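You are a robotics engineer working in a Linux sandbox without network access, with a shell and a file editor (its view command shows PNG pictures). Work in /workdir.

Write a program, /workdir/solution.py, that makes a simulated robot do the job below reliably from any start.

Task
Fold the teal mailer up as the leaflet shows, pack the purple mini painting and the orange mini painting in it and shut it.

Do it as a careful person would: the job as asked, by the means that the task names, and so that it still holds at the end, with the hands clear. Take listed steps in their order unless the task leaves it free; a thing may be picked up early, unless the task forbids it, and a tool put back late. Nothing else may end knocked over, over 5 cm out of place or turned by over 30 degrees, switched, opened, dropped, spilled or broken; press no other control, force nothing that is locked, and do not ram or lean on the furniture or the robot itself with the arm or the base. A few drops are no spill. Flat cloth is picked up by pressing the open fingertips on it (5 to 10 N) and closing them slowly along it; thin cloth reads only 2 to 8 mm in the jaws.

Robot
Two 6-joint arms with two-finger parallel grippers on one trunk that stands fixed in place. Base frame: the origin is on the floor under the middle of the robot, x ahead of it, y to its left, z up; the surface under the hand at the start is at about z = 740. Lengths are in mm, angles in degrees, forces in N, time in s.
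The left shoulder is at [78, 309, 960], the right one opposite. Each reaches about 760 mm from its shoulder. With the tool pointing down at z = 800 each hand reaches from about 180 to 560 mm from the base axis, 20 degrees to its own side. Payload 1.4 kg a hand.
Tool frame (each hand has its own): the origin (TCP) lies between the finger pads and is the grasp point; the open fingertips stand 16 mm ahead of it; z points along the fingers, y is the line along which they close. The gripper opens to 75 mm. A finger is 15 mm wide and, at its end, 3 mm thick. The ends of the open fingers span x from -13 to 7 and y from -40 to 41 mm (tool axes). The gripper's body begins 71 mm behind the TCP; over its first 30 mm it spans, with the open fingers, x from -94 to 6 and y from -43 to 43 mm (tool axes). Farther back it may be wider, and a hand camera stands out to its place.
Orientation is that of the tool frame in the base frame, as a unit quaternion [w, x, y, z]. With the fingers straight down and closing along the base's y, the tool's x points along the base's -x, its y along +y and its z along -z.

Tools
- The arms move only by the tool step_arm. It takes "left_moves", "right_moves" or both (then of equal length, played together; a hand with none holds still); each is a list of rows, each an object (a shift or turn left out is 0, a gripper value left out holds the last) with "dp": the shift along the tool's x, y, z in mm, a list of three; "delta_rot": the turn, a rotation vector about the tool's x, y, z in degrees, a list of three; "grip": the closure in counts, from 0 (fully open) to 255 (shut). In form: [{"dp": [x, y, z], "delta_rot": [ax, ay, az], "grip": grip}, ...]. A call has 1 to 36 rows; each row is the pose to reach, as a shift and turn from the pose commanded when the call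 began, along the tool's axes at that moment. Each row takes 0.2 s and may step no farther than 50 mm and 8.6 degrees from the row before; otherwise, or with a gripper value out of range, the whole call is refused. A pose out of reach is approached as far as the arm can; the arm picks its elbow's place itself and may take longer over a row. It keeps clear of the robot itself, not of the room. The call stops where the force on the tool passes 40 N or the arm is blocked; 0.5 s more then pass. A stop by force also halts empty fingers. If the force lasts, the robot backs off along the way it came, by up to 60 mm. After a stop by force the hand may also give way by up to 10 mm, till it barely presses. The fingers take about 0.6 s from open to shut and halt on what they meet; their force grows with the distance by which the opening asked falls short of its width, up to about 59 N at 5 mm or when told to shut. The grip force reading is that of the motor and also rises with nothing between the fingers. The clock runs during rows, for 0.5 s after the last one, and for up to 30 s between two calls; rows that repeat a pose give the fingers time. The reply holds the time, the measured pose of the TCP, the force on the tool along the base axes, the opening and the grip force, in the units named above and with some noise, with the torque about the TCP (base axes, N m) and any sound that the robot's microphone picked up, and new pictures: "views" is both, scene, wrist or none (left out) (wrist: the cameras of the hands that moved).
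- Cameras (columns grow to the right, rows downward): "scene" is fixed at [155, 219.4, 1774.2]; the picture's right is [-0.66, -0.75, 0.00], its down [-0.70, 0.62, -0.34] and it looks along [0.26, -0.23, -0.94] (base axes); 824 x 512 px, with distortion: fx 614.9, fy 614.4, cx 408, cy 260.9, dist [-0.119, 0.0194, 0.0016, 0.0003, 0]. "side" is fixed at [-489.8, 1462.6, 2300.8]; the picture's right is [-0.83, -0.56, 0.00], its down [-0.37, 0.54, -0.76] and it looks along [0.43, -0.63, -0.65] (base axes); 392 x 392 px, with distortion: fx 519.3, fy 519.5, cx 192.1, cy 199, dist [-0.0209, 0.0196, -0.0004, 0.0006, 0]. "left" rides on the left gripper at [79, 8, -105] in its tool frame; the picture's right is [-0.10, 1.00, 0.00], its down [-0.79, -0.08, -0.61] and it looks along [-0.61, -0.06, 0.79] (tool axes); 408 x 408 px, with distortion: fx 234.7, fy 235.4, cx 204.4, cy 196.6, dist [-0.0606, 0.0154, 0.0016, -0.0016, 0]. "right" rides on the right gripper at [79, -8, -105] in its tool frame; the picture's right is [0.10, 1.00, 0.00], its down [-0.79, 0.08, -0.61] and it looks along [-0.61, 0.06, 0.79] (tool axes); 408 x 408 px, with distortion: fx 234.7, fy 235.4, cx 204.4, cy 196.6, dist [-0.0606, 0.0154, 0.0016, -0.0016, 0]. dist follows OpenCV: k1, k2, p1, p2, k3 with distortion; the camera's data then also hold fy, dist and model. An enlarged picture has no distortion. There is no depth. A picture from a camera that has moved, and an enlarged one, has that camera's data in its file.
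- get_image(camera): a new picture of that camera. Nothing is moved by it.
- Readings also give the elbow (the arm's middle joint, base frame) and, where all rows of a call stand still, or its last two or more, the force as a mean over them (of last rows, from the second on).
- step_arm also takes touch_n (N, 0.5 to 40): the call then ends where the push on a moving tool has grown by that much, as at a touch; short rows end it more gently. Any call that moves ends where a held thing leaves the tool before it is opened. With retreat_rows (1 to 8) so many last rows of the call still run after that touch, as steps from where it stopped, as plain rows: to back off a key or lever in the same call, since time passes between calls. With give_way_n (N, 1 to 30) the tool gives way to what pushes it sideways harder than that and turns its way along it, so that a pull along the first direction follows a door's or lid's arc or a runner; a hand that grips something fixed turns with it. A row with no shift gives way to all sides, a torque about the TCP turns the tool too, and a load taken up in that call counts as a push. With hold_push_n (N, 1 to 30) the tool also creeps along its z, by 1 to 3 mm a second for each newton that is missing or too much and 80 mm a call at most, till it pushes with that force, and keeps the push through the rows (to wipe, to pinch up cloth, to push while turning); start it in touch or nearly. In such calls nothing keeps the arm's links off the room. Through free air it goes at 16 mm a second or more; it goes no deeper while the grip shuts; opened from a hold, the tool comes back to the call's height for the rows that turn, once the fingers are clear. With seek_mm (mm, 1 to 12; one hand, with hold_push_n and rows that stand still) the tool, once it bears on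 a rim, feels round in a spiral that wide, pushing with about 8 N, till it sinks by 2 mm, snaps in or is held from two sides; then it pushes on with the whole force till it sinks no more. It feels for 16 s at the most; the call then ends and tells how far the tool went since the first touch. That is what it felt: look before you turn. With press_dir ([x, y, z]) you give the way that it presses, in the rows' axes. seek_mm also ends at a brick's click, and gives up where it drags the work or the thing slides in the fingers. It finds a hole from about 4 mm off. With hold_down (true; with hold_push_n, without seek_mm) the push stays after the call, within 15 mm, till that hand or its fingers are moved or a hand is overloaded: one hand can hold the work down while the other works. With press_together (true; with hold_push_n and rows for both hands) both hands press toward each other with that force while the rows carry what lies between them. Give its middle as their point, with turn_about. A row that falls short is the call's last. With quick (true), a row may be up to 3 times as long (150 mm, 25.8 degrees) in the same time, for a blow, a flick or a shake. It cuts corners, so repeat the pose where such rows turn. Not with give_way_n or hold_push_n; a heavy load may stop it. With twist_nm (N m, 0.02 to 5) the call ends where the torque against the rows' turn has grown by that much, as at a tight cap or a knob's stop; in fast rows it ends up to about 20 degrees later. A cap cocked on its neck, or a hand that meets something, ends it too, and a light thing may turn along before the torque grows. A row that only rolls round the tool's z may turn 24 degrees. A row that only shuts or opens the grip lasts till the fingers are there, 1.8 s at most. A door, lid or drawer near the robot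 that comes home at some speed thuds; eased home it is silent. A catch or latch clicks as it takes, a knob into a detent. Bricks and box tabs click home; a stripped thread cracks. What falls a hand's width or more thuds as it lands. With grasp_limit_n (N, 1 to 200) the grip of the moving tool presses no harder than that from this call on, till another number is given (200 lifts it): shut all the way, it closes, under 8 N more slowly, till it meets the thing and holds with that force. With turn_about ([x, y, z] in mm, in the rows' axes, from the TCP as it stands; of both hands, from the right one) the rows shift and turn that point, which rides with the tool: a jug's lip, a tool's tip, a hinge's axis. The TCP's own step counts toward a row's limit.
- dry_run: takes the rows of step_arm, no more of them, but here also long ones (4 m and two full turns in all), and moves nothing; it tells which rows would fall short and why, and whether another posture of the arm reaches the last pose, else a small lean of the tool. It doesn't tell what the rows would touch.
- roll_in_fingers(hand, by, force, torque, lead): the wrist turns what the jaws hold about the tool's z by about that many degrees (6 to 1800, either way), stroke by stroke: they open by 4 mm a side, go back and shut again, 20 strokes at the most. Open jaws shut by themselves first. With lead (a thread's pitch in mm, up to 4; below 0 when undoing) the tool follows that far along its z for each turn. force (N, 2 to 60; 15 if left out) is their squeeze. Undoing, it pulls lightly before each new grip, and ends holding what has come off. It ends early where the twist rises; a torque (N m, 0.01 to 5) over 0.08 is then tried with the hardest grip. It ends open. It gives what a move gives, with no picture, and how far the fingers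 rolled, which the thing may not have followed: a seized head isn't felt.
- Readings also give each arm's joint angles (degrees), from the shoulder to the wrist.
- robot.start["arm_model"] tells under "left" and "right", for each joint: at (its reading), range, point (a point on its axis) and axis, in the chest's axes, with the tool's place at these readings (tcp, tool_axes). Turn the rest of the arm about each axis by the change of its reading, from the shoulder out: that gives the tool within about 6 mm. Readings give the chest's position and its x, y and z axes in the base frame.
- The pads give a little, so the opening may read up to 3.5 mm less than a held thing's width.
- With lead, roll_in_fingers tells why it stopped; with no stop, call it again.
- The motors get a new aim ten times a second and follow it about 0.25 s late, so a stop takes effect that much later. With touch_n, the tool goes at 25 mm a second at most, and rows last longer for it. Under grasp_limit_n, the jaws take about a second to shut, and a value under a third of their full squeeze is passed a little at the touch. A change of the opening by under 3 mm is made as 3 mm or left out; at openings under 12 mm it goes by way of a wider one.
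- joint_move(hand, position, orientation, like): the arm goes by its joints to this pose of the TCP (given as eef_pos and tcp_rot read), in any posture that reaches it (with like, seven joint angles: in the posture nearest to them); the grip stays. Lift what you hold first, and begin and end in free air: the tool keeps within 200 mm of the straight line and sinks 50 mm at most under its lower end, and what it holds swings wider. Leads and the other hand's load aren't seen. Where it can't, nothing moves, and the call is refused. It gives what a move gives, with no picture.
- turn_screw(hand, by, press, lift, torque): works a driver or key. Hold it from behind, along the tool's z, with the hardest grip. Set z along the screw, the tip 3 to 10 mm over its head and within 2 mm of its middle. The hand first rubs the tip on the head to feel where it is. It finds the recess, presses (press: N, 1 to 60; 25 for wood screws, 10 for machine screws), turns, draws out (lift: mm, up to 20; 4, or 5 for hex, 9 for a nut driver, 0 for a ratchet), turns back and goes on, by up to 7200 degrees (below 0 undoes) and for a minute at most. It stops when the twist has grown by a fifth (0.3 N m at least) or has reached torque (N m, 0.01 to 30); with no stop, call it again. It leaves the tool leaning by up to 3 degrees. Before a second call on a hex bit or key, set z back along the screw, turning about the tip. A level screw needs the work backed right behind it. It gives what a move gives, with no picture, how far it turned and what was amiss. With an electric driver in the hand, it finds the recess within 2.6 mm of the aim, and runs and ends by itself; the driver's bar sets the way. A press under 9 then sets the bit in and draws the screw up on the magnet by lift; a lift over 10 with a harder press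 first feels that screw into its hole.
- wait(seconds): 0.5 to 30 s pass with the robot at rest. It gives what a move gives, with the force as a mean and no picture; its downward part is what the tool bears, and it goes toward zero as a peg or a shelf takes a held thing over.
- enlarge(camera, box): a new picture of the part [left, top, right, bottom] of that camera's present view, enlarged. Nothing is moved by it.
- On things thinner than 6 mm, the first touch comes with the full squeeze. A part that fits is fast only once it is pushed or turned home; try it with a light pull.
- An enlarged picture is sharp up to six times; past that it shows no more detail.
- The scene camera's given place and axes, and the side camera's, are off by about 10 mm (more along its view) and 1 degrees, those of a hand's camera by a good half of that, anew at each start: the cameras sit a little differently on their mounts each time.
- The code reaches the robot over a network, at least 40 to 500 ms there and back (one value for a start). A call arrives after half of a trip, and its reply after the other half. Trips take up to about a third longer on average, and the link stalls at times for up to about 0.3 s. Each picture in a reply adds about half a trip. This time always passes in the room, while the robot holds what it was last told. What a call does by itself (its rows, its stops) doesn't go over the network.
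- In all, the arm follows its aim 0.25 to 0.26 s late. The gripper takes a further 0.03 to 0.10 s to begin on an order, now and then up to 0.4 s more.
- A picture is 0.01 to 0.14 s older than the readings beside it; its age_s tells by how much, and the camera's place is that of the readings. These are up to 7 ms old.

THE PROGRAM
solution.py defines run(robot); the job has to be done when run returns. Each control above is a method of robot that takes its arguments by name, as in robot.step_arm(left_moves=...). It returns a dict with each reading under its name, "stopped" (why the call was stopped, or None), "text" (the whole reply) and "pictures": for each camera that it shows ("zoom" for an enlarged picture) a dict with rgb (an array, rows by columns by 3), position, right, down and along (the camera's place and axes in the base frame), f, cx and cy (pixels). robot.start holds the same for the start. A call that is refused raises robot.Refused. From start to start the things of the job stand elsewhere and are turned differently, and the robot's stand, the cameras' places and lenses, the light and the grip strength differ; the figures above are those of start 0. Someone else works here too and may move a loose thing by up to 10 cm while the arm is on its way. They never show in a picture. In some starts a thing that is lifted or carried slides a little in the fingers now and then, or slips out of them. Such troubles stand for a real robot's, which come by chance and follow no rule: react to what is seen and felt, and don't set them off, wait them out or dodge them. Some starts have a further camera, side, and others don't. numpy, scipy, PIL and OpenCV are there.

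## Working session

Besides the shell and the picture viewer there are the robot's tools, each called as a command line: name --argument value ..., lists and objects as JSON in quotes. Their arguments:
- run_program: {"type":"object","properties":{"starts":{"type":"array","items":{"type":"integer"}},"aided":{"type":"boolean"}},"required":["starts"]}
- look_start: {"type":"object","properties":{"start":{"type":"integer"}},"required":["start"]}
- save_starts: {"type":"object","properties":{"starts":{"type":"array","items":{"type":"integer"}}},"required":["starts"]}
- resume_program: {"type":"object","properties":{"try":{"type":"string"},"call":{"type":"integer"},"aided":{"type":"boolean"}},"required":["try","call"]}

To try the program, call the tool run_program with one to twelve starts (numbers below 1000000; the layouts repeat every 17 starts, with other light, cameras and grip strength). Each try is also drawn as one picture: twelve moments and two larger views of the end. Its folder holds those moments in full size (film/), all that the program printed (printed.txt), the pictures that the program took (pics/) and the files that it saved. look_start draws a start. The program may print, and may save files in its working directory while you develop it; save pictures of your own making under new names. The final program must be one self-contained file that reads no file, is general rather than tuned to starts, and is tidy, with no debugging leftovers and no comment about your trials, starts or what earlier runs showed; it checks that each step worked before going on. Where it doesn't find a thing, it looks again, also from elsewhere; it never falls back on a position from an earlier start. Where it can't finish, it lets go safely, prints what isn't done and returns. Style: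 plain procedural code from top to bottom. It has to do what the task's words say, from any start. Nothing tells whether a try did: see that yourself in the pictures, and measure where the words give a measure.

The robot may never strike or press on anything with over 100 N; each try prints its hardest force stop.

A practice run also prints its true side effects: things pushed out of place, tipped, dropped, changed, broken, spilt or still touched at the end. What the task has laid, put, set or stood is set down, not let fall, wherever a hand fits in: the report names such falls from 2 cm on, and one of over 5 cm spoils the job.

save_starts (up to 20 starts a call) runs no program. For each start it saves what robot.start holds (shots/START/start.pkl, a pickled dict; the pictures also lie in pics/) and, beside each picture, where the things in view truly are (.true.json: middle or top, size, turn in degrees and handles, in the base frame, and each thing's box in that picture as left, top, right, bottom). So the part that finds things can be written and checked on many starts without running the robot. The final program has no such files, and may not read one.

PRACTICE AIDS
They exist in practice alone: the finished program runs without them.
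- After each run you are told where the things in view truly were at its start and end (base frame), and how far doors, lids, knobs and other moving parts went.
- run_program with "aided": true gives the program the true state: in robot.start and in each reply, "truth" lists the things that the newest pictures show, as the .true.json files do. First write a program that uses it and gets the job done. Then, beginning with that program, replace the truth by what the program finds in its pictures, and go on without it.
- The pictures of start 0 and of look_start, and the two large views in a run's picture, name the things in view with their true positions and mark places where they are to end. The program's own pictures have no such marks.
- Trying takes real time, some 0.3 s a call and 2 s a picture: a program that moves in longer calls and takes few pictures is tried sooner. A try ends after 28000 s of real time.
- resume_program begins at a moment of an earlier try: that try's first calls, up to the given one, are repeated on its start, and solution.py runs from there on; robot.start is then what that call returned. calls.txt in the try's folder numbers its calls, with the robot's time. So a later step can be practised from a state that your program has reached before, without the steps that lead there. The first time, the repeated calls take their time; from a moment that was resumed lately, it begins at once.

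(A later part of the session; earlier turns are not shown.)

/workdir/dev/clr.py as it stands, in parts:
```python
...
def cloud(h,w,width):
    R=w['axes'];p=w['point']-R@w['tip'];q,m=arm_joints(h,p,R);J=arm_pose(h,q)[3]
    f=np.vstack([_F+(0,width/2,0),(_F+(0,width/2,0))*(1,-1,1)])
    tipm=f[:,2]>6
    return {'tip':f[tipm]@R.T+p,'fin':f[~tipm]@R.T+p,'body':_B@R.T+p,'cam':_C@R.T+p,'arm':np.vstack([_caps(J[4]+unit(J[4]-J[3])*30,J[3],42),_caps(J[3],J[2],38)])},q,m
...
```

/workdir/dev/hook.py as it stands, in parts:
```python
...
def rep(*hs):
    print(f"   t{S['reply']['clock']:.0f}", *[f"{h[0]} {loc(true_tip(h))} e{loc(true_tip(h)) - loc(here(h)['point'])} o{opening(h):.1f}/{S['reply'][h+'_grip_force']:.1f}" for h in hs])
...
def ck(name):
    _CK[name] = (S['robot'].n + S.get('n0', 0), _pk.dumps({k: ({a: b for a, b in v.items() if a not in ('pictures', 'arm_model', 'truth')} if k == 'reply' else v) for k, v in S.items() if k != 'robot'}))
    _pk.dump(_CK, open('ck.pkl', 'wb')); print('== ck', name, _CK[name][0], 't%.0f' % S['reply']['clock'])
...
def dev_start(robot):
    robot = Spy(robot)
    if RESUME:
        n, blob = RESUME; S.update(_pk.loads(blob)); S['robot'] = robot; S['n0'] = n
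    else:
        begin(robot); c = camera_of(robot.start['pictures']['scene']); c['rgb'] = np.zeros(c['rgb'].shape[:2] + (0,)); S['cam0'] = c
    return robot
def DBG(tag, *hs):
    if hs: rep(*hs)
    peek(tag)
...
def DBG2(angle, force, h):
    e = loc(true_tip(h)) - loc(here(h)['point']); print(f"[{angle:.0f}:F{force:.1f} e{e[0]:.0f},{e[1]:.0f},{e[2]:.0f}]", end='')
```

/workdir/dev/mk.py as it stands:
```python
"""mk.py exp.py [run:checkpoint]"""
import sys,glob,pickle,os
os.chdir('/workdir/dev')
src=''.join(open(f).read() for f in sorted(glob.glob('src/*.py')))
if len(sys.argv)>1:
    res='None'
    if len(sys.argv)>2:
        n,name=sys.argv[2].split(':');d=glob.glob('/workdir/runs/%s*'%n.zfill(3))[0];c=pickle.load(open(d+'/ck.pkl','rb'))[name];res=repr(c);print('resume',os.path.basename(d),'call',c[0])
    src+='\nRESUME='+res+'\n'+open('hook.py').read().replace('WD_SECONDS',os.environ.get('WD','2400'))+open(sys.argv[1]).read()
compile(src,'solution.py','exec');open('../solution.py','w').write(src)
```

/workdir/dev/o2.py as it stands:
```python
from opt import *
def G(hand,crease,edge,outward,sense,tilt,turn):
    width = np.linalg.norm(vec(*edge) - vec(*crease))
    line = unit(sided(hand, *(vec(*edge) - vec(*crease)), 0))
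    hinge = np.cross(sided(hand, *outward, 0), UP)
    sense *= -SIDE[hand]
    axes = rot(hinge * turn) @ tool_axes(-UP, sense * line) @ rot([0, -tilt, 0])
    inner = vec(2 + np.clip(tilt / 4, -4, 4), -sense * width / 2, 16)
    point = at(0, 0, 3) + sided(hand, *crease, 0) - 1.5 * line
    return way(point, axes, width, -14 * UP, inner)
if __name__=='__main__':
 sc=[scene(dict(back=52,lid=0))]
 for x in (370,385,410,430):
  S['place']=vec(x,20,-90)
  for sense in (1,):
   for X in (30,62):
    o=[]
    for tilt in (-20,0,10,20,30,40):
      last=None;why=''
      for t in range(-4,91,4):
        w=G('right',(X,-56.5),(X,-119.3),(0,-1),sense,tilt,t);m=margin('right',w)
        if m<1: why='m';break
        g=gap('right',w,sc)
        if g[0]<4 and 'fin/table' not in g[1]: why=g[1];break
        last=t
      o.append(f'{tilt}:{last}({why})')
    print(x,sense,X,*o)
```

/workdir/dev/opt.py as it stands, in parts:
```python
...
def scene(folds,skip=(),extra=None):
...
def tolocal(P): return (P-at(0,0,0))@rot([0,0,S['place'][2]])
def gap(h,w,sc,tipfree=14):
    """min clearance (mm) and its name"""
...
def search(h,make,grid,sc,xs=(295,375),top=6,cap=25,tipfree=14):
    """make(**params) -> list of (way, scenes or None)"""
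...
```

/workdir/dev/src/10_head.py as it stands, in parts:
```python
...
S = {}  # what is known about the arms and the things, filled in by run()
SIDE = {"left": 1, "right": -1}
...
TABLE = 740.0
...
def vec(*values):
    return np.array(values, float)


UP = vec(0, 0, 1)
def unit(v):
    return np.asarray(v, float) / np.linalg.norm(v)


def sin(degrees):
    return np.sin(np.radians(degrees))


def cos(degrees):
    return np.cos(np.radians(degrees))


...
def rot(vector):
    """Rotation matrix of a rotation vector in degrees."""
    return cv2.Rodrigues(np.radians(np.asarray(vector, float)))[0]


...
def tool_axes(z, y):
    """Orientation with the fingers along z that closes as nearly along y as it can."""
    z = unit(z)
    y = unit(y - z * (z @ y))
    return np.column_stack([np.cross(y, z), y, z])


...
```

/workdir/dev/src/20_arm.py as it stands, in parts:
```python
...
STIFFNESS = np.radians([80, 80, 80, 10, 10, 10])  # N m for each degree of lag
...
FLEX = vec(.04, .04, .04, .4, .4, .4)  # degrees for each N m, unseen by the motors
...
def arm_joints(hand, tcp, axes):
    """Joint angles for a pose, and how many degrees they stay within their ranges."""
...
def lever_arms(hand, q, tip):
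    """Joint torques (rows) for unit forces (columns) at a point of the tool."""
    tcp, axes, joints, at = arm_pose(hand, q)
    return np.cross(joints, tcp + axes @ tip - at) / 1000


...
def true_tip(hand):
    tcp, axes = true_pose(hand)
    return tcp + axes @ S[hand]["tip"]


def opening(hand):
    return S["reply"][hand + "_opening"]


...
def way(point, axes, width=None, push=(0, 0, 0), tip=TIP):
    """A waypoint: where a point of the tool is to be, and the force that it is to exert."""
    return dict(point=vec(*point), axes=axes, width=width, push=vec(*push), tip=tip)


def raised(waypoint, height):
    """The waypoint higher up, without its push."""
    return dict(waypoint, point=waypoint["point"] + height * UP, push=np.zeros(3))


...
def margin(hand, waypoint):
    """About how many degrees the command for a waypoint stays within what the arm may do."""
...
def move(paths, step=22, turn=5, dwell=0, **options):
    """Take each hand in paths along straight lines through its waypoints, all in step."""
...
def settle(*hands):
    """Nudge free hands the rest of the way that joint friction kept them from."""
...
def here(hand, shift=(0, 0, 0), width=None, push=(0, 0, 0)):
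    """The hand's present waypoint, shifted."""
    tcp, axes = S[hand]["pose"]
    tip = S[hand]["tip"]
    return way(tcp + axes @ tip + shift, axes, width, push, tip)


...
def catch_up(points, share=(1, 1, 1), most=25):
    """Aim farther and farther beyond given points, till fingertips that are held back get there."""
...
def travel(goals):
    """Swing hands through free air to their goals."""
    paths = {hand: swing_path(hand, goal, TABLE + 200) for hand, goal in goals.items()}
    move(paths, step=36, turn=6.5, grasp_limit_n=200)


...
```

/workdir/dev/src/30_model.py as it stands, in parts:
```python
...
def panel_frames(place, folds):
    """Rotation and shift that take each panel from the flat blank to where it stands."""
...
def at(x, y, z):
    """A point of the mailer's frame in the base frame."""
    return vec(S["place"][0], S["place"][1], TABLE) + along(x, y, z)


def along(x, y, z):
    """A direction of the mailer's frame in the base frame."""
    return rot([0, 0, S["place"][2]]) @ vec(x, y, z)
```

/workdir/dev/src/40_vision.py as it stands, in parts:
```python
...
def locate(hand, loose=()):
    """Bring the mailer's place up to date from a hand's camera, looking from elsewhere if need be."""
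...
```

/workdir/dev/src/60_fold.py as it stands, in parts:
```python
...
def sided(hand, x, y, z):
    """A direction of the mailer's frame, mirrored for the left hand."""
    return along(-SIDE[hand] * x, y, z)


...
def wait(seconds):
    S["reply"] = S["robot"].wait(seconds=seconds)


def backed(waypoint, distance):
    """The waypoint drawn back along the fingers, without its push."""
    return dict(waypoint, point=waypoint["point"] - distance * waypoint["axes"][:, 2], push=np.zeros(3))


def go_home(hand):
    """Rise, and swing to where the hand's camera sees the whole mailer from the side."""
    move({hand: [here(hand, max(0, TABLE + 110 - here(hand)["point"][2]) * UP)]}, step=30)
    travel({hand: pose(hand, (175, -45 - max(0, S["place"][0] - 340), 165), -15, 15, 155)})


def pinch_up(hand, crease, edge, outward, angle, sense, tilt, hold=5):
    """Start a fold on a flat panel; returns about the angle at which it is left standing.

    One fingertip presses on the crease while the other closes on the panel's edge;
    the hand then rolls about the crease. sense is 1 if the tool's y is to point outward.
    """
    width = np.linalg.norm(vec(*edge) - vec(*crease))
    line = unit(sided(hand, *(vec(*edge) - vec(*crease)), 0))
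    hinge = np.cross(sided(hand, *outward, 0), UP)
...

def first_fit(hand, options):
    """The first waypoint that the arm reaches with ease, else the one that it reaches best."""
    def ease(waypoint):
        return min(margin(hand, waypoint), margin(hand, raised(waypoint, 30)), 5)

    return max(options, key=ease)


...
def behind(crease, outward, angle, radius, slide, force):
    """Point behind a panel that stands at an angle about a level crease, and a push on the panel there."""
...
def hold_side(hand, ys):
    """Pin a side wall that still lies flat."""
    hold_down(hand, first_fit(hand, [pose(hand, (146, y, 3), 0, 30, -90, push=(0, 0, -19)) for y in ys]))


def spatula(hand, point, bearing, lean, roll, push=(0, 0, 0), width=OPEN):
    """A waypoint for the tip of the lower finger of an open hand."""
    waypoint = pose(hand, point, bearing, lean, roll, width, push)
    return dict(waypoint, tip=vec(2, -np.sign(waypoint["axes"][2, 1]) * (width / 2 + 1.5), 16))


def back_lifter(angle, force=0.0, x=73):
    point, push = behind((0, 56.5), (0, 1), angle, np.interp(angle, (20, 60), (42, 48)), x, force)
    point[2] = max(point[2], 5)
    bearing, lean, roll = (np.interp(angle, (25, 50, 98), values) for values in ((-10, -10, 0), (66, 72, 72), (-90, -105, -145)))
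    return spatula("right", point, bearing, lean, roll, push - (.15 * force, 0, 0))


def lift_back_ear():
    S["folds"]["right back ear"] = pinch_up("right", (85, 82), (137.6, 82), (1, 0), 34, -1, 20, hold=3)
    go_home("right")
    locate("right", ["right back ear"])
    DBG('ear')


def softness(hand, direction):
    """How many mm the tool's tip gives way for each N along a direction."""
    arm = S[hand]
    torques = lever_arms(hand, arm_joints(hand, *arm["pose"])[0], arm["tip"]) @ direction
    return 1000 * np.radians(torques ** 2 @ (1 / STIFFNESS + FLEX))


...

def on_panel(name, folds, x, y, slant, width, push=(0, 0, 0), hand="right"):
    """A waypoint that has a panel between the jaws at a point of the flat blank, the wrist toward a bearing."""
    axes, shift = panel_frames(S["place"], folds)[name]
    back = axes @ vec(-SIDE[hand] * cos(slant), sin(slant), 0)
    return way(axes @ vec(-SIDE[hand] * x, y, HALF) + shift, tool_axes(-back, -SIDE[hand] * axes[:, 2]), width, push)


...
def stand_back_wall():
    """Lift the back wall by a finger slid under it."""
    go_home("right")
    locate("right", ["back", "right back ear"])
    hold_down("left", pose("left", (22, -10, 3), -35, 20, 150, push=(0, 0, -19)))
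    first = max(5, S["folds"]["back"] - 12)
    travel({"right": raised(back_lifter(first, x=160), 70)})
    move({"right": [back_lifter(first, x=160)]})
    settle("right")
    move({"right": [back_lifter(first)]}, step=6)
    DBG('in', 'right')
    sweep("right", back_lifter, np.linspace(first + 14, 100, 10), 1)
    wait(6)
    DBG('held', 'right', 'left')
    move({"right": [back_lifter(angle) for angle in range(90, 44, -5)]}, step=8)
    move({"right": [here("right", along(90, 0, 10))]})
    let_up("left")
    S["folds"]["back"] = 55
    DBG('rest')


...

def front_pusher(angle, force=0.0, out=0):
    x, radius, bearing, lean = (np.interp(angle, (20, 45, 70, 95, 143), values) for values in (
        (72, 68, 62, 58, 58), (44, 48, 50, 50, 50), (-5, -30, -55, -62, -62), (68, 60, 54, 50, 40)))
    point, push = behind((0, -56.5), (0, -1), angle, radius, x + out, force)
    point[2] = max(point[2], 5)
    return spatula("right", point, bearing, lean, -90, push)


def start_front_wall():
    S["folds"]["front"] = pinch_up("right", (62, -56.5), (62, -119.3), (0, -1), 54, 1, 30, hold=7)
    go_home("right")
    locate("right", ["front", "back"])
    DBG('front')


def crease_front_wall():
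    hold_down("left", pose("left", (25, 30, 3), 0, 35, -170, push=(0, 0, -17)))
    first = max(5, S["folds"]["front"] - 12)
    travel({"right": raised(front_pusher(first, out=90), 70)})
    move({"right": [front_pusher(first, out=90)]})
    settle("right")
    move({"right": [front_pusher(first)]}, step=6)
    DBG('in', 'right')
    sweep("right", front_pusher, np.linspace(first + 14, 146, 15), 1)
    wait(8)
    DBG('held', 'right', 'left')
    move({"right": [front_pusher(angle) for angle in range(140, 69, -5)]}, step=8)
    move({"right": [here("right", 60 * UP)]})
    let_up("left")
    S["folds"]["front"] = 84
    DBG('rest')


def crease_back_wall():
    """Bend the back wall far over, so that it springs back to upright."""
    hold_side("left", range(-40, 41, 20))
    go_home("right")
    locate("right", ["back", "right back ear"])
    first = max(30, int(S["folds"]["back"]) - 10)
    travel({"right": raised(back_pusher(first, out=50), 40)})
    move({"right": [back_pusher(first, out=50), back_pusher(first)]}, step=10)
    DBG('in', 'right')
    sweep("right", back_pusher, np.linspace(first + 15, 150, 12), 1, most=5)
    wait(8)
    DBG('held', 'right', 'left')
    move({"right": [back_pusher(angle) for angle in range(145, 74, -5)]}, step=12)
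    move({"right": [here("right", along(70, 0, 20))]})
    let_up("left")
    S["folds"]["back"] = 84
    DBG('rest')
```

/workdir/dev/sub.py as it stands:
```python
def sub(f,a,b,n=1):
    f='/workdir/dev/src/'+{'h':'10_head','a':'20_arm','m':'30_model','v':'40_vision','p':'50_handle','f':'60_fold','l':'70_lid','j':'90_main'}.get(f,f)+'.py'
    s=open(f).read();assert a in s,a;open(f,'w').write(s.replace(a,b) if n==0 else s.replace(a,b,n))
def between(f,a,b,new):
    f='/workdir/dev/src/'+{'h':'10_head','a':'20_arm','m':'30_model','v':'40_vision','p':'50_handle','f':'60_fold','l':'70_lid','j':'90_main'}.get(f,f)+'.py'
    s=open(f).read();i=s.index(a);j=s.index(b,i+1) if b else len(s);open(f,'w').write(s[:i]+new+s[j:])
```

resume_program --try "041_start11" --call 225 --aided true

```text
start 11: the program crashed; ended at 434 s after 53 calls; force stops 0; side effects: gift box is still touched; gift box front is still touched; picture: runs/044_start11/film.png
truly, at the start (base frame, mm): teal mailer middle [405.0, 61.0, 741.0], turned -70.0 degrees; purple mini painting middle [314.0, -186.0, 749.0], turned -115.0 degrees; teal mailer inside top [409.0, 62.0, 743.0], turned -70.0 degrees; orange mini painting middle [477.0, -279.0, 749.0], turned 2.0 degrees; teal mailer left front ear middle [285.0, 134.0, 741.0], turned to -0.0 degrees (shut 90.0, open 0.0); teal mailer front wall middle [323.0, 30.0, 741.0], turned to 0.0 degrees (shut 90.0, open 0.0); teal mailer left outer wall middle [363.0, 173.0, 741.0], turned to -0.0 degrees (shut 90.0, open 0.0); teal mailer left wall top middle [351.0, 206.0, 741.0], turned to 0.0 degrees (shut 90.0, open 0.0); teal mailer right front ear middle [362.0, -72.0, 741.0], turned to -0.0 degrees (shut 90.0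, open 0.0); teal mailer left inner wall middle [339.0, 238.0, 741.0], turned to 0.0 degrees (shut 90.0, open 0.0); teal mailer right inner wall middle [471.0, -117.0, 741.0], turned to 0.0 degrees (shut 90.0, open 0.0); teal mailer left back ear middle [448.0, 194.0, 741.0], turned to 0.0 degrees (shut 90.0, open 0.0); teal mailer right wall top middle [459.0, -84.0, 741.0], turned to 0.0 degrees (shut 90.0, open 0.0); teal mailer back wall middle [488.0, 91.0, 741.0], turned to -0.0 degrees (shut 90.0, open 0.0); teal mailer right outer wall middle [447.0, -52.0, 741.0], turned to -0.0 degrees (shut 90.0, open 0.0); teal mailer right back ear middle [524.0, -12.0, 741.0], turned to 0.0 degrees (shut 90.0, open 0.0)
truly, at the end (base frame, mm): teal mailer middle [392.0, 43.0, 741.0], turned -91.0 degrees; purple mini painting middle [278.0, -337.0, 749.0], turned 179.0 degrees; teal mailer inside top [396.0, 43.0, 743.0], turned -91.0 degrees; orange mini painting middle [498.0, -341.0, 749.0], turned -1.0 degrees; teal mailer right front ear middle [307.0, -66.0, 755.0], turned to 0.2 degrees (shut 90.0, open 0.0); teal mailer front wall middle [308.0, 44.0, 756.0], turned to 27.0 degrees (shut 90.0, open 0.0); teal mailer right outer wall middle [390.0, -77.0, 742.0], turned to 0.0 degrees (shut 90.0, open 0.0); teal mailer right wall top middle [390.0, -112.0, 742.0], turned to 0.1 degrees (shut 90.0, open 0.0); teal mailer right inner wall middle [389.0, -146.0, 742.0], turned to 0.0 degrees (shut 90.0, open 0.0); teal mailer right back ear middle [462.0, -67.0, 769.0], turned to 18.4 degrees (shut 90.0, open 0.0); teal mailer back wall middle [471.0, 41.0, 764.0], turned to 46.5 degrees (shut 90.0, open 0.0); teal mailer left front ear middle [311.0, 154.0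, 755.0], turned to 0.1 degrees (shut 90.0, open 0.0); teal mailer left outer wall middle [394.0, 163.0, 742.0], turned to 0.0 degrees (shut 90.0, open 0.0); teal mailer right lid wing middle [530.0, -60.0, 826.0], turned to -4.8 degrees (shut 90.0, open 0.0); teal mailer left wall top middle [395.0, 198.0, 742.0], turned to 0.1 degrees (shut 90.0, open 0.0); teal mailer left back ear middle [472.0, 151.0, 763.0], turned to 0.1 degrees (shut 90.0, open 0.0)
truly, parts that move: teal mailer left front ear turns from 90 (shut) to 0 (open) degrees: -0 at the start, -0 to 0.2 on the way, 0.1 at the end; teal mailer front wall turns from 90 (shut) to 0 (open) degrees: 0 at the start, 0 to 27 on the way, 27 at the end; teal mailer left outer wall turns from 90 (shut) to 0 (open) degrees: -0 at the start, -0 to -0 on the way, 0 at the end; teal mailer left wall top turns from 90 (shut) to 0 (open) degrees: 0 at the start, 0 to 0.1 on the way, 0.1 at the end; teal mailer right front ear turns from 90 (shut) to 0 (open) degrees: -0 at the start, -0 to 0.2 on the way, 0.2 at the end; teal mailer left inner wall turns from 90 (shut) to 0 (open) degrees: 0 at the start, 0 to 0 on the way, -0 at the end; teal mailer right inner wall turns from 90 (shut) to 0 (open) degrees: 0 at the start, 0 to 0 on the way, 0 at the end; teal mailer left back ear turns from 90 (shut) to 0 (open) degrees: 0 at the start, 0 to 0.1 on the way, 0.1 at the end
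PINCH {'tilt': 20, 'press': 20, 'limit': 8, 'limit2': 11, 'extra': 1.5}
  edge: in[-53.6   4.2] out[-117.5    1.9] jaw-2.0 o64.0/0.0 FW=-0.0
  down: in[-55.5   4.2] out[-119.2    2.1] jaw-1.9 o63.7/0.1 FW=0.0
  touch: in[-59.    4.4] out[-114.     2.5] jaw-2.0 o55.1/7.6 FW=0.0
  shut: in[-59.4   4.3] out[-114.1    3.8] jaw-0.5 o54.8/6.7 FW=1.1
  8: in[-59.7   5.7] out[-114.    13.2] jaw7.8 o54.8/14.3 FW=9.1
  14: in[-60.1   5.5] out[-109.9   17.9] jaw14.1 o51.3/0.0 FW=0.0
PINCH {'tilt': 0, 'press': 20, 'limit': 8, 'limit2': 11, 'extra': 1.5}
  edge: in[-53.5   4.4] out[-118.6    2. ] jaw-2.1 o65.1/1.5 FW=0.0
  down: in[-55.3   5.1] out[-120.1    3.6] jaw-1.3 o64.8/0.0 FW=0.0
  touch: in[-56.7   5.4] out[-117.7    3.7] jaw-1.6 o61.0/5.7 FW=-0.0
  shut: in[-56.9   5.3] out[-117.9    4.8] jaw-0.5 o61.0/5.8 FW=1.0
  3: in[-57.5   5.7] out[-117.3    8.5] jaw2.6 o59.9/10.6 FW=4.1
  10: in[-57.8   6. ] out[-116.8   16.4] jaw10.0 o59.9/9.8 FW=11.3
  18: in[-57.9   6.6] out[-115.    24.8] jaw17.7 o59.9/11.2 FW=18.8
  26: in[-58.    7.2] out[-111.7   33.3] jaw25.9 o59.7/8.5 FW=27.0
Traceback (most recent call last):
  File "solution.py", line 1308, in run
    pinch_t(*a,0,top=34)
    ~~~~~~~^^^^^^^^^^^^^
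  File "solution.py", line 1299, in pinch_t
    move({hand: [grip(t, width - 12, press, 0)]}, turn=2); show(t)
    ~~~~^^^^^^^^^^^^^^^^^^^^^^^^^^^^^^^^^^^^^^^^^^^^^^^^^
  File "solution.py", line 253, in move
    raise Trouble("the %s arm can't reach a waypoint" % hand)
<run_path>.Trouble: the right arm can't reach a waypoint
```

```bash
cd /workdir/dev; cat > o3.py <<'E'
from opt import *
for x in (385,400,410):
  S['place']=vec(x,20,-90);print(x)
  for roll in (-90,-75):
   for lean in (45,50,55,60,65):
    print('  ',roll,lean,[(b,round(min(margin('right',spatula('right',(62+d*cos(b),-106+d*sin(b),2),b,lean,roll)) for d in (0,24)))) for b in (-20,-30,-40,-50,-60,-75,-90)])
E
python3 o3.py; cat > o4.py <<'E'
from o2 import *
for y in (-10,20,40):
 for x in (375,390,400,410):
  S['place']=vec(x,y,-90);o=[]
  for X in (45,62,76):
   for tilt in (0,8):
     o.append(max([t for t in range(-4,70,1) if margin('right',G('right',(X,-56.5),(X,-119.3),(0,-1),1,tilt,t))>1]))
  print(y,x,o)
E
python3 o4.py
```

```text
385
   -90 45 [(-20, -2), (-30, -3), (-40, -3), (-50, -3), (-60, -3), (-75, -6), (-90, -30)]
   -90 50 [(-20, -4), (-30, -5), (-40, -5), (-50, -5), (-60, -5), (-75, -6), (-90, -31)]
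   -90 55 [(-20, -6), (-30, -8), (-40, -8), (-50, -8), (-60, -8), (-75, -5), (-90, -33)]
   -90 60 [(-20, -7), (-30, -10), (-40, -9), (-50, -13), (-60, -10), (-75, -8), (-90, -34)]
   -90 65 [(-20, -8), (-30, -10), (-40, -24), (-50, -30), (-60, -27), (-75, -12), (-90, -35)]
   -75 45 [(-20, 5), (-30, 4), (-40, 3), (-50, 3), (-60, 0), (-75, -21), (-90, -47)]
   -75 50 [(-20, 3), (-30, 1), (-40, 0), (-50, 0), (-60, -2), (-75, -21), (-90, -48)]
   -75 55 [(-20, 1), (-30, -1), (-40, -2), (-50, -3), (-60, -2), (-75, -20), (-90, -50)]
   -75 60 [(-20, -1), (-30, -4), (-40, -12), (-50, -20), (-60, -19), (-75, -19), (-90, -51)]
   -75 65 [(-20, -3), (-30, -12), (-40, -27), (-50, -36), (-60, -35), (-75, -17), (-90, -52)]
400
   -90 45 [(-20, 2), (-30, 0), (-40, -1), (-50, -2), (-60, -1), (-75, -3), (-90, -26)]
   -90 50 [(-20, 0), (-30, -3), (-40, -4), (-50, -5), (-60, -5), (-75, -3), (-90, -27)]
   -90 55 [(-20, -1), (-30, -5), (-40, -7), (-50, -8), (-60, -8), (-75, -2), (-90, -28)]
   -90 60 [(-20, -2), (-30, -6), (-40, -4), (-50, -9), (-60, -7), (-75, -6), (-90, -28)]
   -90 65 [(-20, -3), (-30, -4), (-40, -18), (-50, -25), (-60, -24), (-75, -2), (-90, -28)]
   -75 45 [(-20, 9), (-30, 8), (-40, 6), (-50, 6), (-60, 2), (-75, -18), (-90, -42)]
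   -75 50 [(-20, 7), (-30, 5), (-40, 3), (-50, 3), (-60, 2), (-75, -18), (-90, -43)]
   -75 55 [(-20, 5), (-30, 2), (-40, 0), (-50, -1), (-60, -3), (-75, -17), (-90, -44)]
   -75 60 [(-20, 3), (-30, 0), (-40, -6), (-50, -15), (-60, -15), (-75, -15), (-90, -44)]
   -75 65 [(-20, 2), (-30, -6), (-40, -21), (-50, -30), (-60, -31), (-75, -13), (-90, -44)]
410
   -90 45 [(-20, 5), (-30, 3), (-40, 1), (-50, 1), (-60, 2), (-75, -1), (-90, -24)]
   -90 50 [(-20, 4), (-30, 0), (-40, -2), (-50, -2), (-60, -2), (-75, -1), (-90, -24)]
   -90 55 [(-20, 2), (-30, -2), (-40, -4), (-50, -5), (-60, -5), (-75, -3), (-90, -25)]
   -90 60 [(-20, 1), (-30, -3), (-40, -6), (-50, -6), (-60, -5), (-75, -8), (-90, -24)]
   -90 65 [(-20, 0), (-30, -1), (-40, -14), (-50, -22), (-60, -21), (-75, -2), (-90, -23)]
   -75 45 [(-20, 12), (-30, 10), (-40, 9), (-50, 9), (-60, 4), (-75, -16), (-90, -40)]
   -75 50 [(-20, 10), (-30, 8), (-40, 6), (-50, 6), (-60, 4), (-75, -16), (-90, -40)]
   -75 55 [(-20, 9), (-30, 5), (-40, 3), (-50, 2), (-60, 0), (-75, -15), (-90, -41)]
   -75 60 [(-20, 7), (-30, 3), (-40, -3), (-50, -12), (-60, -13), (-75, -13), (-90, -41)]
   -75 65 [(-20, 5), (-30, -2), (-40, -17), (-50, -27), (-60, -28), (-75, -11), (-90, -40)]
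-10 375 [40, 44, 42, 45, 43, 46]
-10 390 [38, 42, 39, 43, 40, 44]
-10 400 [36, 40, 38, 41, 39, 42]
-10 410 [34, 39, 36, 40, 37, 41]
20 375 [37, 42, 39, 43, 40, 44]
20 390 [35, 40, 36, 41, 38, 42]
20 400 [33, 38, 35, 39, 36, 40]
20 410 [31, 36, 33, 38, 35, 39]
40 375 [35, 41, 37, 42, 38, 43]
40 390 [32, 38, 34, 39, 36, 41]
40 400 [31, 36, 33, 38, 34, 39]
40 410 [29, 35, 31, 36, 33, 37]
```

```bash
cd /workdir/dev; cat > o4.py <<'E'
from o2 import *
def mx(h,c,e,o,s,tilt):
    t=-6
    while t<100 and margin(h,G(h,c,e,o,s,tilt,t))>1: t+=2
    return t-2
for y in (0,20,40):
 for x in (290,320,350,375,390,410):
  S['place']=vec(x,y,-90)
  print(y,x,'back ear',[mx('right',(85,Y),(137.6,Y),(1,0),-1,t) for Y in (72,82) for t in (0,7)],'front ear',[mx(h,(85,-76),(137.6,-76),(1,0),-1,t) for h in ('right','left') for t in (0,7)],'inner',[mx(h,(158,Y),(219.4,Y),(1,0),-1,t) for h in ('right','left') for Y in (0,) for t in (0,7)])
E
python3 o4.py
```

```text
0 290 back ear [40, 46, 40, 44] front ear [-8, -8, -8, -8] inner [60, -8, 60, -8]
0 320 back ear [36, 42, 34, 42] front ear [-8, -8, -8, -8] inner [56, 60, 56, 60]
0 350 back ear [32, 38, 30, 36] front ear [-8, -8, -8, -8] inner [54, 58, 54, 58]
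0 375 back ear [26, 34, 22, 32] front ear [46, 50, 46, 50] inner [52, 56, 52, 56]
0 390 back ear [20, 30, 18, 28] front ear [46, 50, 46, 50] inner [50, 56, 50, 56]
0 410 back ear [14, 24, 8, 20] front ear [44, 48, 44, 48] inner [46, 54, 46, 54]
20 290 back ear [38, 42, 36, 42] front ear [-8, -8, -8, -8] inner [56, -8, 62, -8]
20 320 back ear [32, 38, 32, 38] front ear [-8, -8, -8, -8] inner [54, 58, 60, 64]
20 350 back ear [28, 34, 26, 32] front ear [-8, -8, 52, -8] inner [50, 56, 58, 62]
20 375 back ear [22, 30, 18, 28] front ear [44, 48, 50, 54] inner [48, 54, 54, 60]
20 390 back ear [16, 26, 12, 22] front ear [42, 46, 48, 52] inner [46, 52, 52, 58]
20 410 back ear [8, 20, 4, 16] front ear [40, 44, 46, 52] inner [44, 50, 50, 56]
40 290 back ear [34, 38, 32, 38] front ear [-8, -8, -8, -8] inner [52, -8, 66, -8]
40 320 back ear [30, 36, 28, 34] front ear [-8, -8, -8, -8] inner [50, 54, 62, 66]
40 350 back ear [24, 30, 22, 28] front ear [-8, -8, 56, -8] inner [48, 52, 60, 64]
40 375 back ear [16, 26, 14, 22] front ear [40, 44, 54, 56] inner [44, 50, 58, 64]
40 390 back ear [12, 22, 8, 18] front ear [38, 42, 52, 56] inner [42, 48, 56, 62]
40 410 back ear [4, 14, 0, 12] front ear [36, 42, 50, 54] inner [40, 46, 54, 60]
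```

```bash
cd /workdir/dev; python3 - <<'E'
from sub import *
between('f','def pinch_up(','def first_fit(','''def pinch_up(hand, crease, edge, outward, angle, sense, hold=6):
    """Start a fold on a flat panel; returns about the angle at which it is left standing.

    One fingertip presses beside the crease while the other closes on the panel's edge;
    the hand then rolls about the crease. sense is 1 if the tool's y is to point outward.
    """
    width = np.linalg.norm(vec(*edge) - vec(*crease)) + 1.5
    line = unit(sided(hand, *(vec(*edge) - vec(*crease)), 0))
    hinge = np.cross(sided(hand, *outward, 0), UP)
    sense *= -SIDE[hand]
    slip = np.zeros(3)

    def grip(turn, jaws, press, share=0.0, height=0.0, out=0.0):
        """The outer fingertip bears a share of the press."""
        tilt = np.interp(turn, (10, 34), (0, 8))
        axes = rot(hinge * turn) @ tool_axes(-UP, sense * line) @ rot([0, -tilt, 0])
        offset = vec(0, sense * share * width, 0)
        point = at(0, 0, 3 + height) + sided(hand, *edge, 0) + (out - width) * line + slip + axes @ offset
        return way(point, axes, jaws, -press * UP, vec(5, -sense * width / 2, 16) + offset)

    travel({hand: grip(-5, width, 0, 1, 55, 6)})
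    locate(hand)
    move({hand: [grip(-5, width, 0, 1, 9, 6)]})
    settle(hand)
    against = grip(-5, width, 2, 1, 2, -2)
    move({hand: [grip(-5, width, 0, 1, 3, 6), grip(-5, width, 2, 1, 2, 6), against]}, step=2.5)
    catch_up({hand: against["point"]}, (1, 1, 0))
    slip += (true_tip(hand) - grip(-5, width, 2, 1)["point"]) * (1, 1, 0)
    move({hand: [grip(-2, width, 3, .6), grip(-2, width, 20, .4)]}, step=3, turn=1)
    move({hand: [grip(-2, width - 12, 20, .4)]}, grasp_limit_n=8)
    move({hand: [grip(-.5, width - 12, 20)]}, turn=.2)
    rep(hand)
    turns = [turn for turn in range(2, angle + 1, 2) if margin(hand, grip(turn, width, 20)) > 0]
    move({hand: [grip(turn, width - 12, 20) for turn in turns]}, turn=2, grasp_limit_n=11)
    caught = opening(hand) > width - 11
    wait(hold if caught else .5)
    DBG('pinch', hand)
    move({hand: [grip(turn, width - 12, 20) for turn in turns[len(turns) // 2:][::-1]]})
    last = turns[len(turns) // 2]
    move({hand: [grip(last, width + 6, 10), grip(last, width + 6, 0, height=3)]}, grasp_limit_n=200)
    move({hand: [backed(here(hand), 45)]}, step=10)
    return .4 * turns[-1] if caught else 0


''')
sub('f','(62, -56.5), (62, -119.3), (0, -1), 54, 1, 30, hold=7)','(72, -56.5), (72, -119.3), (0, -1), 50, 1, hold=10)')
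sub('f','34, -1, 20, hold=3)','40, -1)')
sub('f','''    hold_side("left", range(-40, 41, 20))
    go_home("right")
    locate("right", ["back", "right back ear"])
''','''    go_home("right")
    locate("right", ["back", "right back ear"])
    hold_side("left", range(-40, 41, 20))
''')
sub('f','''    first = max(5, S["folds"]["front"] - 12)
    travel({"right": raised(front_pusher(first, out=90), 70)})
    move({"right": [front_pusher(first, out=90)]})
    settle("right")
    move({"right": [front_pusher(first)]}, step=6)
''','''    first = max(0, S["folds"]["front"] - 14)
    travel({"right": raised(front_pusher(first, out=85), 70)})
    move({"right": [raised(front_pusher(first, out=85), 5)]})
    settle("right")
    move({"right": [dict(front_pusher(first, out=out), push=along(-1, 0, -1)) for out in (80, 0)]}, step=5)
    catch_up({"right": front_pusher(first)["point"]}, (1, 1, 0))
''')
sub('f','''    point[2] = max(point[2], 5)
    return spatula("right", point, bearing, lean, -90, push)''','''    point[2] = max(point[2], 2)
    return spatula("right", point, bearing, lean, -90, push)''')
sub('f','(72, 68, 62, 58, 58), (44, 48, 50, 50, 50)','(72, 68, 62, 58, 58), (47, 48, 50, 50, 50)')
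E
cat > x2.py <<'E'
def run(robot):
    dev_start(robot)
    start_front_wall(); ck('front0'); print(S['folds'])
    if S['folds']['front']<6: return
    crease_front_wall(); ck('front1')
    crease_back_wall(); go_home('left'); go_home('right'); ck('back')
E
python3 mk.py x2.py 41:slid
```

```text
resume 041_start11 call 225
```

resume_program --try "041_start11" --call 225 --aided true

```text
start 11: the program crashed; ended at 506 s after 72 calls; force stops 0; side effects: gift box left roll is still touched; picture: runs/045_start11/film.png
truly, at the start (base frame, mm): teal mailer middle [405.0, 61.0, 741.0], turned -70.0 degrees; purple mini painting middle [314.0, -186.0, 749.0], turned -115.0 degrees; teal mailer inside top [409.0, 62.0, 743.0], turned -70.0 degrees; orange mini painting middle [477.0, -279.0, 749.0], turned 2.0 degrees; teal mailer left front ear middle [285.0, 134.0, 741.0], turned to -0.0 degrees (shut 90.0, open 0.0); teal mailer front wall middle [323.0, 30.0, 741.0], turned to 0.0 degrees (shut 90.0, open 0.0); teal mailer left outer wall middle [363.0, 173.0, 741.0], turned to -0.0 degrees (shut 90.0, open 0.0); teal mailer left wall top middle [351.0, 206.0, 741.0], turned to 0.0 degrees (shut 90.0, open 0.0); teal mailer right front ear middle [362.0, -72.0, 741.0], turned to -0.0 degrees (shut 90.0, open 0.0); teal mailer left inner wall middle [339.0, 238.0, 741.0], turned to 0.0 degrees (shut 90.0, open 0.0); teal mailer right inner wall middle [471.0, -117.0, 741.0], turned to 0.0 degrees (shut 90.0, open 0.0); teal mailer left back ear middle [448.0, 194.0, 741.0], turned to 0.0 degrees (shut 90.0, open 0.0); teal mailer right wall top middle [459.0, -84.0, 741.0], turned to 0.0 degrees (shut 90.0, open 0.0); teal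 mailer back wall middle [488.0, 91.0, 741.0], turned to -0.0 degrees (shut 90.0, open 0.0); teal mailer right outer wall middle [447.0, -52.0, 741.0], turned to -0.0 degrees (shut 90.0, open 0.0); teal mailer right back ear middle [524.0, -12.0, 741.0], turned to 0.0 degrees (shut 90.0, open 0.0)
truly, at the end (base frame, mm): teal mailer middle [409.0, 34.0, 742.0], turned -80.0 degrees; purple mini painting middle [278.0, -337.0, 749.0], turned 179.0 degrees; teal mailer inside top [413.0, 35.0, 743.0], turned -80.0 degrees; orange mini painting middle [498.0, -341.0, 749.0], turned -1.0 degrees; teal mailer left wall top middle [382.0, 187.0, 741.0], turned to 0.1 degrees (shut 90.0, open 0.0); teal mailer left inner wall middle [376.0, 220.0, 741.0], turned to -0.0 degrees (shut 90.0, open 0.0); teal mailer left outer wall middle [388.0, 152.0, 741.0], turned to -0.0 degrees (shut 90.0, open 0.0); teal mailer left front ear middle [309.0, 128.0, 757.0], turned to 0.1 degrees (shut 90.0, open 0.0); teal mailer left back ear middle [466.0, 156.0, 763.0], turned to 0.1 degrees (shut 90.0, open 0.0); teal mailer front wall middle [327.0, 20.0, 757.0], turned to 30.9 degrees (shut 90.0, open 0.0); teal mailer right front ear middle [350.0, -87.0, 762.0], turned to 14.0 degrees (shut 90.0, open 0.0); teal mailer back wall middle [486.0, 48.0, 764.0], turned to 46.4 degrees (shut 90.0, open 0.0); teal mailer left lid wing middle [528.0, 157.0, 827.0], turned to 0.1 degrees (shut 90.0, open 0.0); teal mailer right wall top middle [436.0, -118.0, 742.0], turned to 0.1 degrees (shut 90.0, open 0.0); teal mailer right outer wall middle [430.0, -84.0, 742.0], turned to 0.0 degrees (shut 90.0, open 0.0); teal mailer right inner wall middle [442.0, -152.0, 742.0], turned to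 0.0 degrees (shut 90.0, open 0.0)
truly, parts that move: teal mailer left front ear turns from 90 (shut) to 0 (open) degrees: -0 at the start, -0 to 0.2 on the way, 0.1 at the end; teal mailer front wall turns from 90 (shut) to 0 (open) degrees: 0 at the start, 0 to 59.7 on the way, 30.9 at the end; teal mailer left outer wall turns from 90 (shut) to 0 (open) degrees: -0 at the start, -0 to 0.8 on the way, -0 at the end; teal mailer left wall top turns from 90 (shut) to 0 (open) degrees: 0 at the start, 0 to 0.1 on the way, 0.1 at the end; teal mailer right front ear turns from 90 (shut) to 0 (open) degrees: -0 at the start, -0 to 31.4 on the way, 14 at the end; teal mailer left inner wall turns from 90 (shut) to 0 (open) degrees: 0 at the start, 0 to 0 on the way, -0 at the end; teal mailer right inner wall turns from 90 (shut) to 0 (open) degrees: 0 at the start, 0 to 0 on the way, 0 at the end; teal mailer left back ear turns from 90 (shut) to 0 (open) degrees: 0 at the start, 0 to 0.1 on the way, 0.1 at the end
   t388 r [ 74.1 -53.1   5.5] e[ 1.8 -1.5  2.5] o57.8/6.5
   t407 r [ 73.3 -52.8   7.4] e[ 1.  -1.1  4.4] o57.5/9.3
  T407 pinch box [393.0, 41.0, 741.0] -91.0 0 BW=47 FW=39 RBE=18 RLW=-5
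  T419 front box [392.0, 42.0, 741.0] -91.0 0 BW=46 FW=15 RBE=18 RLW=-5
== ck front0 249 t419
{'right back ear': np.float64(17.7591625655764), 'back': np.float64(46.5453809792873), 'front': np.float64(11.544640788204537)}
   t447 r [  71.2 -102.4    1.7] e[ 3.4  2.3 -0.3] o75.1/0.0
  T447 in box [392.0, 42.0, 741.0] -91.0 0 BW=46 FW=17 RBE=18 RFE=27 RLW=-5
[14:F1.6 e1,-2,-3][23:F2.5 e4,-3,-6][23:F3.2 e3,-2,-4][33:F3.7 e5,-0,-5][42:F3.9 e9,6,-7][52:F4.0 e13,5,-10][61:F4.4 e16,1,-12][71:F4.8 e18,-0,-14][71:F5.2 e19,1,-14][80:F5.5 e23,-1,-17][89:F5.7 e27,-2,-19][99:F5.7 e31,-3,-21][108:F5.8 e29,-8,-22][118:F5.3 e27,-9,-22][127:F4.3 e26,-14,-24][137:F2.4 e26,-20,-26][146:F0.0 e25,-24,-26]   t475 r [ 82.6 -41.4   8. ] e[ 24.6 -23.5 -25.7] o75.1/0.1 l [-24.1  39.4   6.7] e[0.9 9.4 3.7] o0.0/35.0
  T475 held box [410.0, 34.0, 741.0] -80.0 0 BW=47 FW=52 RBE=18 RFE=16 RLW=-5
  T485 rest box [409.0, 34.0, 741.0] -80.0 0 BW=46 FW=31 RBE=18 RFE=14 RLW=-5
== ck front1 287 t485
Traceback (most recent call last):
  File "solution.py", line 1282, in run
    crease_back_wall(); go_home('left'); go_home('right'); ck('back')
    ~~~~~~~~~~~~~~~~^^
  File "solution.py", line 1167, in crease_back_wall
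    travel({"right": raised(back_pusher(first, out=50), 40)})
    ~~~~~~^^^^^^^^^^^^^^^^^^^^^^^^^^^^^^^^^^^^^^^^^^^^^^^^^^^
  File "solution.py", line 334, in travel
    move(paths, step=36, turn=6.5, grasp_limit_n=200)
    ~~~~^^^^^^^^^^^^^^^^^^^^^^^^^^^^^^^^^^^^^^^^^^^^^
  File "solution.py", line 253, in move
    raise Trouble("the %s arm can't reach a waypoint" % hand)
<run_path>.Trouble: the right arm can't reach a waypoint
```

```bash
cd /workdir/dev; cat > o3.py <<'E'
from opt import *
def P(a,x,b,lean,roll,r):
    p,push=behind((0,-56.5),(0,-1),a,r,x,4);p[2]=max(p[2],2)
    return spatula('right',p,b,lean,roll,push)
def ok(a,w,ear):
    # hand must lie on the outer side of the wall where it overlaps it
    c=cloud('right',w,75)[0];Pn=tolocal(np.vstack([c['fin'],c['tip']]))+(0,0,TABLE)
    R,t=panel_frames(vec(0,0,0),{'front':a})['front'];L=(Pn-t)@R
    m=(L[:,0]<86)&(L[:,1]>-120)&(L[:,1]<-56)&(L[:,2]<25)
    return not m.any() or L[m,2].max()<3
S['place']=vec(392,20,-90)
for A in (25,35,50,65,80,100):
  sc=[scene({'back':50,'front':A,'right front ear':25})]
  print(A)
  def mk(b,lean,roll,r):
    w=P(A,72,b,lean,roll,r)
    return [(w,None)] if ok(A,w,25) else [(raised(w,900),None)]
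  search('right',mk,dict(b=(5,-5,-15,-25,-40,-55),lean=(45,55,62,70,78),roll=(-90,-75,-60,-45,-30,-15),r=(54,)),sc,top=5,xs=(392,),cap=8,tipfree=10)
E
time python3 o3.py
```

```text
25
(-2.0, 7, -2, 'fin/front', {'b': -40, 'lean': 55, 'roll': -60, 'r': 54})
(-2.1, 7, -2, 'fin/RFE', {'b': -25, 'lean': 62, 'roll': -75, 'r': 54})
(-2.3, 5, -2, 'fin/front', {'b': -55, 'lean': 55, 'roll': -75, 'r': 54})
(-7.5, 6, -7, 'fin/table', {'b': -15, 'lean': 70, 'roll': -75, 'r': 54})
(-22.8, 8, -23, 'fin/table', {'b': -25, 'lean': 62, 'roll': -60, 'r': 54})
35
(0.9, 8, 1, 'fin/front', {'b': -55, 'lean': 55, 'roll': -75, 'r': 54})
(0.0, 9, 0, 'fin/front', {'b': -40, 'lean': 55, 'roll': -60, 'r': 54})
(-1.5, 10, -1, 'fin/front', {'b': -55, 'lean': 55, 'roll': -90, 'r': 54})
(-1.9, 20, -2, 'fin/front', {'b': -25, 'lean': 55, 'roll': -60, 'r': 54})
(-2.2, 11, -2, 'fin/front', {'b': -40, 'lean': 45, 'roll': -60, 'r': 54})
50
(3.3, 10, 3, 'fin/RFE', {'b': -40, 'lean': 55, 'roll': -60, 'r': 54})
(3.1, 10, 3, 'fin/RFE', {'b': -55, 'lean': 55, 'roll': -75, 'r': 54})
(1.2, 11, 1, 'fin/front', {'b': -25, 'lean': 55, 'roll': -45, 'r': 54})
(1.2, 2, 1, 'fin/front', {'b': -40, 'lean': 62, 'roll': -75, 'r': 54})
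(0.7, 17, 1, 'fin/RFE', {'b': -25, 'lean': 62, 'roll': -60, 'r': 54})
65
(7.7, 4, 8, 'fin/RFE', {'b': -40, 'lean': 62, 'roll': -60, 'r': 54})
(5.5, 11, 5, 'fin/RFE', {'b': -55, 'lean': 55, 'roll': -75, 'r': 54})
(5.4, 11, 5, 'fin/front', {'b': -40, 'lean': 55, 'roll': -60, 'r': 54})
(4.4, 9, 4, 'fin/front', {'b': -25, 'lean': 62, 'roll': -45, 'r': 54})
(2.8, 13, 3, 'fin/front', {'b': -40, 'lean': 45, 'roll': -60, 'r': 54})
80
(8.0, 13, 8, 'fin/RFE', {'b': -55, 'lean': 55, 'roll': -75, 'r': 54})
(8.0, 6, 9, 'fin/RFE', {'b': -55, 'lean': 62, 'roll': -75, 'r': 54})
(7.7, 10, 8, 'fin/RFE', {'b': -40, 'lean': 62, 'roll': -60, 'r': 54})
(5.9, 13, 6, 'fin/front', {'b': -55, 'lean': 45, 'roll': -75, 'r': 54})
(5.1, 12, 5, 'fin/RFE', {'b': -40, 'lean': 55, 'roll': -60, 'r': 54})
100
(8.0, 15, 10, 'fin/front', {'b': -55, 'lean': 45, 'roll': -75, 'r': 54})
(8.0, 15, 11, 'fin/RFE', {'b': -55, 'lean': 55, 'roll': -75, 'r': 54})
(8.0, 12, 10, 'fin/front', {'b': -55, 'lean': 62, 'roll': -75, 'r': 54})
(7.6, 14, 8, 'fin/front', {'b': -55, 'lean': 62, 'roll': -90, 'r': 54})
(7.6, 3, 8, 'fin/RFE', {'b': -25, 'lean': 45, 'roll': -30, 'r': 54})
real	0m11.010s
user	0m11.052s
sys	0m0.076s
```

```bash
cd /workdir/dev; cat > o3.py <<'E'
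from opt import *
def P(r,b,lean,roll,d=0): return spatula('right',(68+d*cos(b),-56.5-r+d*sin(b),2),b,lean,roll)
for x in (385,395):
  S['place']=vec(x,20,-90);print(x)
  for lean in (44,48,52,56):
    o=[]
    for b in (-30,-40,-50):
      for roll in (-75,-68,-60):
        w=P(54,b,lean,roll);c=cloud('right',w,75)[0];z=min((np.vstack([c['fin'],c['body']])[:,2]-TABLE)[np.linalg.norm(np.vstack([c['fin'],c['body']])-w['point'],axis=1)>35])
        n=w['axes'][:,1]*np.sign(w['axes'][2,1]);sl=np.degrees(np.arctan2(n[0],n[2]))
        o.append(f"{b},{roll}:m{min(margin('right',P(54,b,lean,roll,d)) for d in (0,22)):.0f} z{z:.0f} s{sl:.0f}")
    print(lean,' | '.join(o))
E
python3 o3.py
```

```text
385
44 -30,-75:m4 z10 s40 | -30,-68:m7 z7 s46 | -30,-60:m11 z2 s51 | -40,-75:m3 z10 s44 | -40,-68:m6 z7 s48 | -40,-60:m10 z2 s52 | -50,-75:m3 z10 s46 | -50,-68:m6 z7 s49 | -50,-60:m-1 z2 s53
48 -30,-75:m2 z8 s37 | -30,-68:m5 z4 s43 | -30,-60:m9 z-4 s48 | -40,-75:m1 z8 s41 | -40,-68:m4 z4 s45 | -40,-60:m8 z-4 s50 | -50,-75:m1 z8 s43 | -50,-68:m4 z4 s46 | -50,-60:m-1 z-4 s50
52 -30,-75:m-0 z6 s34 | -30,-68:m3 z-2 s40 | -30,-60:m7 z-11 s46 | -40,-75:m-1 z6 s37 | -40,-68:m2 z-2 s42 | -40,-60:m3 z-11 s47 | -50,-75:m-1 z6 s39 | -50,-68:m0 z-2 s43 | -50,-60:m-3 z-11 s47
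56 -30,-75:m-2 z1 s32 | -30,-68:m1 z-8 s37 | -30,-60:m3 z-17 s43 | -40,-75:m-1 z1 s34 | -40,-68:m-3 z-8 s39 | -40,-60:m-7 z-17 s44 | -50,-75:m-9 z1 s36 | -50,-68:m-13 z-8 s40 | -50,-60:m-17 z-17 s44
395
44 -30,-75:m6 z10 s40 | -30,-68:m10 z7 s46 | -30,-60:m14 z2 s51 | -40,-75:m5 z10 s44 | -40,-68:m9 z7 s48 | -40,-60:m11 z2 s52 | -50,-75:m5 z10 s46 | -50,-68:m8 z7 s49 | -50,-60:m0 z2 s53
48 -30,-75:m4 z8 s37 | -30,-68:m8 z4 s43 | -30,-60:m12 z-4 s48 | -40,-75:m3 z8 s41 | -40,-68:m6 z4 s45 | -40,-60:m9 z-4 s50 | -50,-75:m2 z8 s43 | -50,-68:m6 z4 s46 | -50,-60:m-0 z-4 s50
52 -30,-75:m2 z6 s34 | -30,-68:m5 z-2 s40 | -30,-60:m10 z-11 s46 | -40,-75:m0 z6 s37 | -40,-68:m4 z-2 s42 | -40,-60:m4 z-11 s47 | -50,-75:m-0 z6 s39 | -50,-68:m3 z-2 s43 | -50,-60:m-0 z-11 s47
56 -30,-75:m-1 z1 s32 | -30,-68:m3 z-8 s37 | -30,-60:m5 z-17 s43 | -40,-75:m-2 z1 s34 | -40,-68:m0 z-8 s39 | -40,-60:m-3 z-17 s44 | -50,-75:m-5 z1 s36 | -50,-68:m-9 z-8 s40 | -50,-60:m-13 z-17 s44
```

```bash
cd /workdir/dev; python3 - <<'E'
from sub import *
between('f','def softness(','def on_panel(','''def softness(hand):
    """Matrix of how many mm the tool's tip gives way for each N."""
    arm = S[hand]
    torques = lever_arms(hand, arm_joints(hand, *arm["pose"])[0], arm["tip"])
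    return 1000 * np.radians(torques.T @ (torques * (1 / STIFFNESS + FLEX)[:, None]))


def sweep(hand, pusher, angles, most=8):
    """Push a panel round its crease, as hard as it takes for the fingertip to keep to its arc."""
    force, drag = 1.0, np.zeros(3)
    for angle in angles:
        for _ in range(3):
            waypoint = pusher(angle, 1)
            normal = unit(waypoint["push"])
            drag -= normal * (normal @ drag)
            drag *= min(1, (1 + .6 * force) / (np.linalg.norm(drag) + 1e-6))
            move({hand: [dict(waypoint, push=force * normal + drag)]}, step=6)
            lag = waypoint["point"] - true_tip(hand)
            more = .7 * np.linalg.solve(softness(hand) + np.eye(3), lag)
            force, drag = np.clip(force + more @ normal, 0, most), drag + more
            DBG2(angle, force, hand)
            if lag @ normal < 5 or force == most:
                break


''')
sub('f','100, 10), 1)','100, 10))');sub('f','146, 15), 1)','146, 15))');sub('f','150, 12), 1, most=5)','150, 12), most=5)')
between('f','def front_pusher(','def start_front_wall(','''def front_pusher(angle, force=0.0, out=0):
    radius, bearing, lean, roll = (np.interp(angle, (8, 24, 36, 55, 85, 143), values) for values in (
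        (47, 52, 54, 54, 54, 52), (-5, -20, -36, -42, -52, -55), (68, 62, 56, 56, 54, 42), (-90, -77, -63, -62, -72, -85)))
    point, push = behind((0, -56.5), (0, -1), angle, radius, 70 + out, force)
    point[2] = max(point[2], 2)
    return spatula("right", point, bearing, lean, roll, push)


''')
E
cat > o3.py <<'E'
from opt import *
for x in (385,395,410):
  S['place']=vec(x,20,-90)
  print(x,[(A,round(margin('right',front_pusher(A,f,o))),round(gap('right',front_pusher(A,f,o),[scene({'back':52})])[0])) for A,f,o in ((1,0,85),(1,0,0),(15,2,0),(25,3,0),(35,4,0),(45,4,0),(60,5,0),(70,5,0),(95,5,0),(120,5,0),(146,5,0))])
E
python3 o3.py; cat > x2.py <<'E'
def run(robot):
    dev_start(robot)
    crease_front_wall(); ck('front1')
    crease_back_wall(); go_home('left'); go_home('right'); ck('back')
E
python3 mk.py x2.py 45:front0
```

```text
385 [(1, 3, 3), (1, 3, 3), (15, 2, 11), (25, 6, 17), (35, 12, 20), (45, 12, 34), (60, 10, 48), (70, 11, 58), (95, 15, 76), (120, 21, 85), (146, 27, 78)]
395 [(1, 6, 3), (1, 6, 3), (15, 5, 11), (25, 8, 17), (35, 14, 20), (45, 13, 34), (60, 11, 48), (70, 11, 58), (95, 16, 76), (120, 22, 85), (146, 27, 78)]
410 [(1, 11, 3), (1, 11, 3), (15, 10, 11), (25, 13, 17), (35, 18, 20), (45, 14, 34), (60, 12, 48), (70, 13, 58), (95, 17, 76), (120, 23, 85), (146, 28, 78)]
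resume 045_start11 call 249
```

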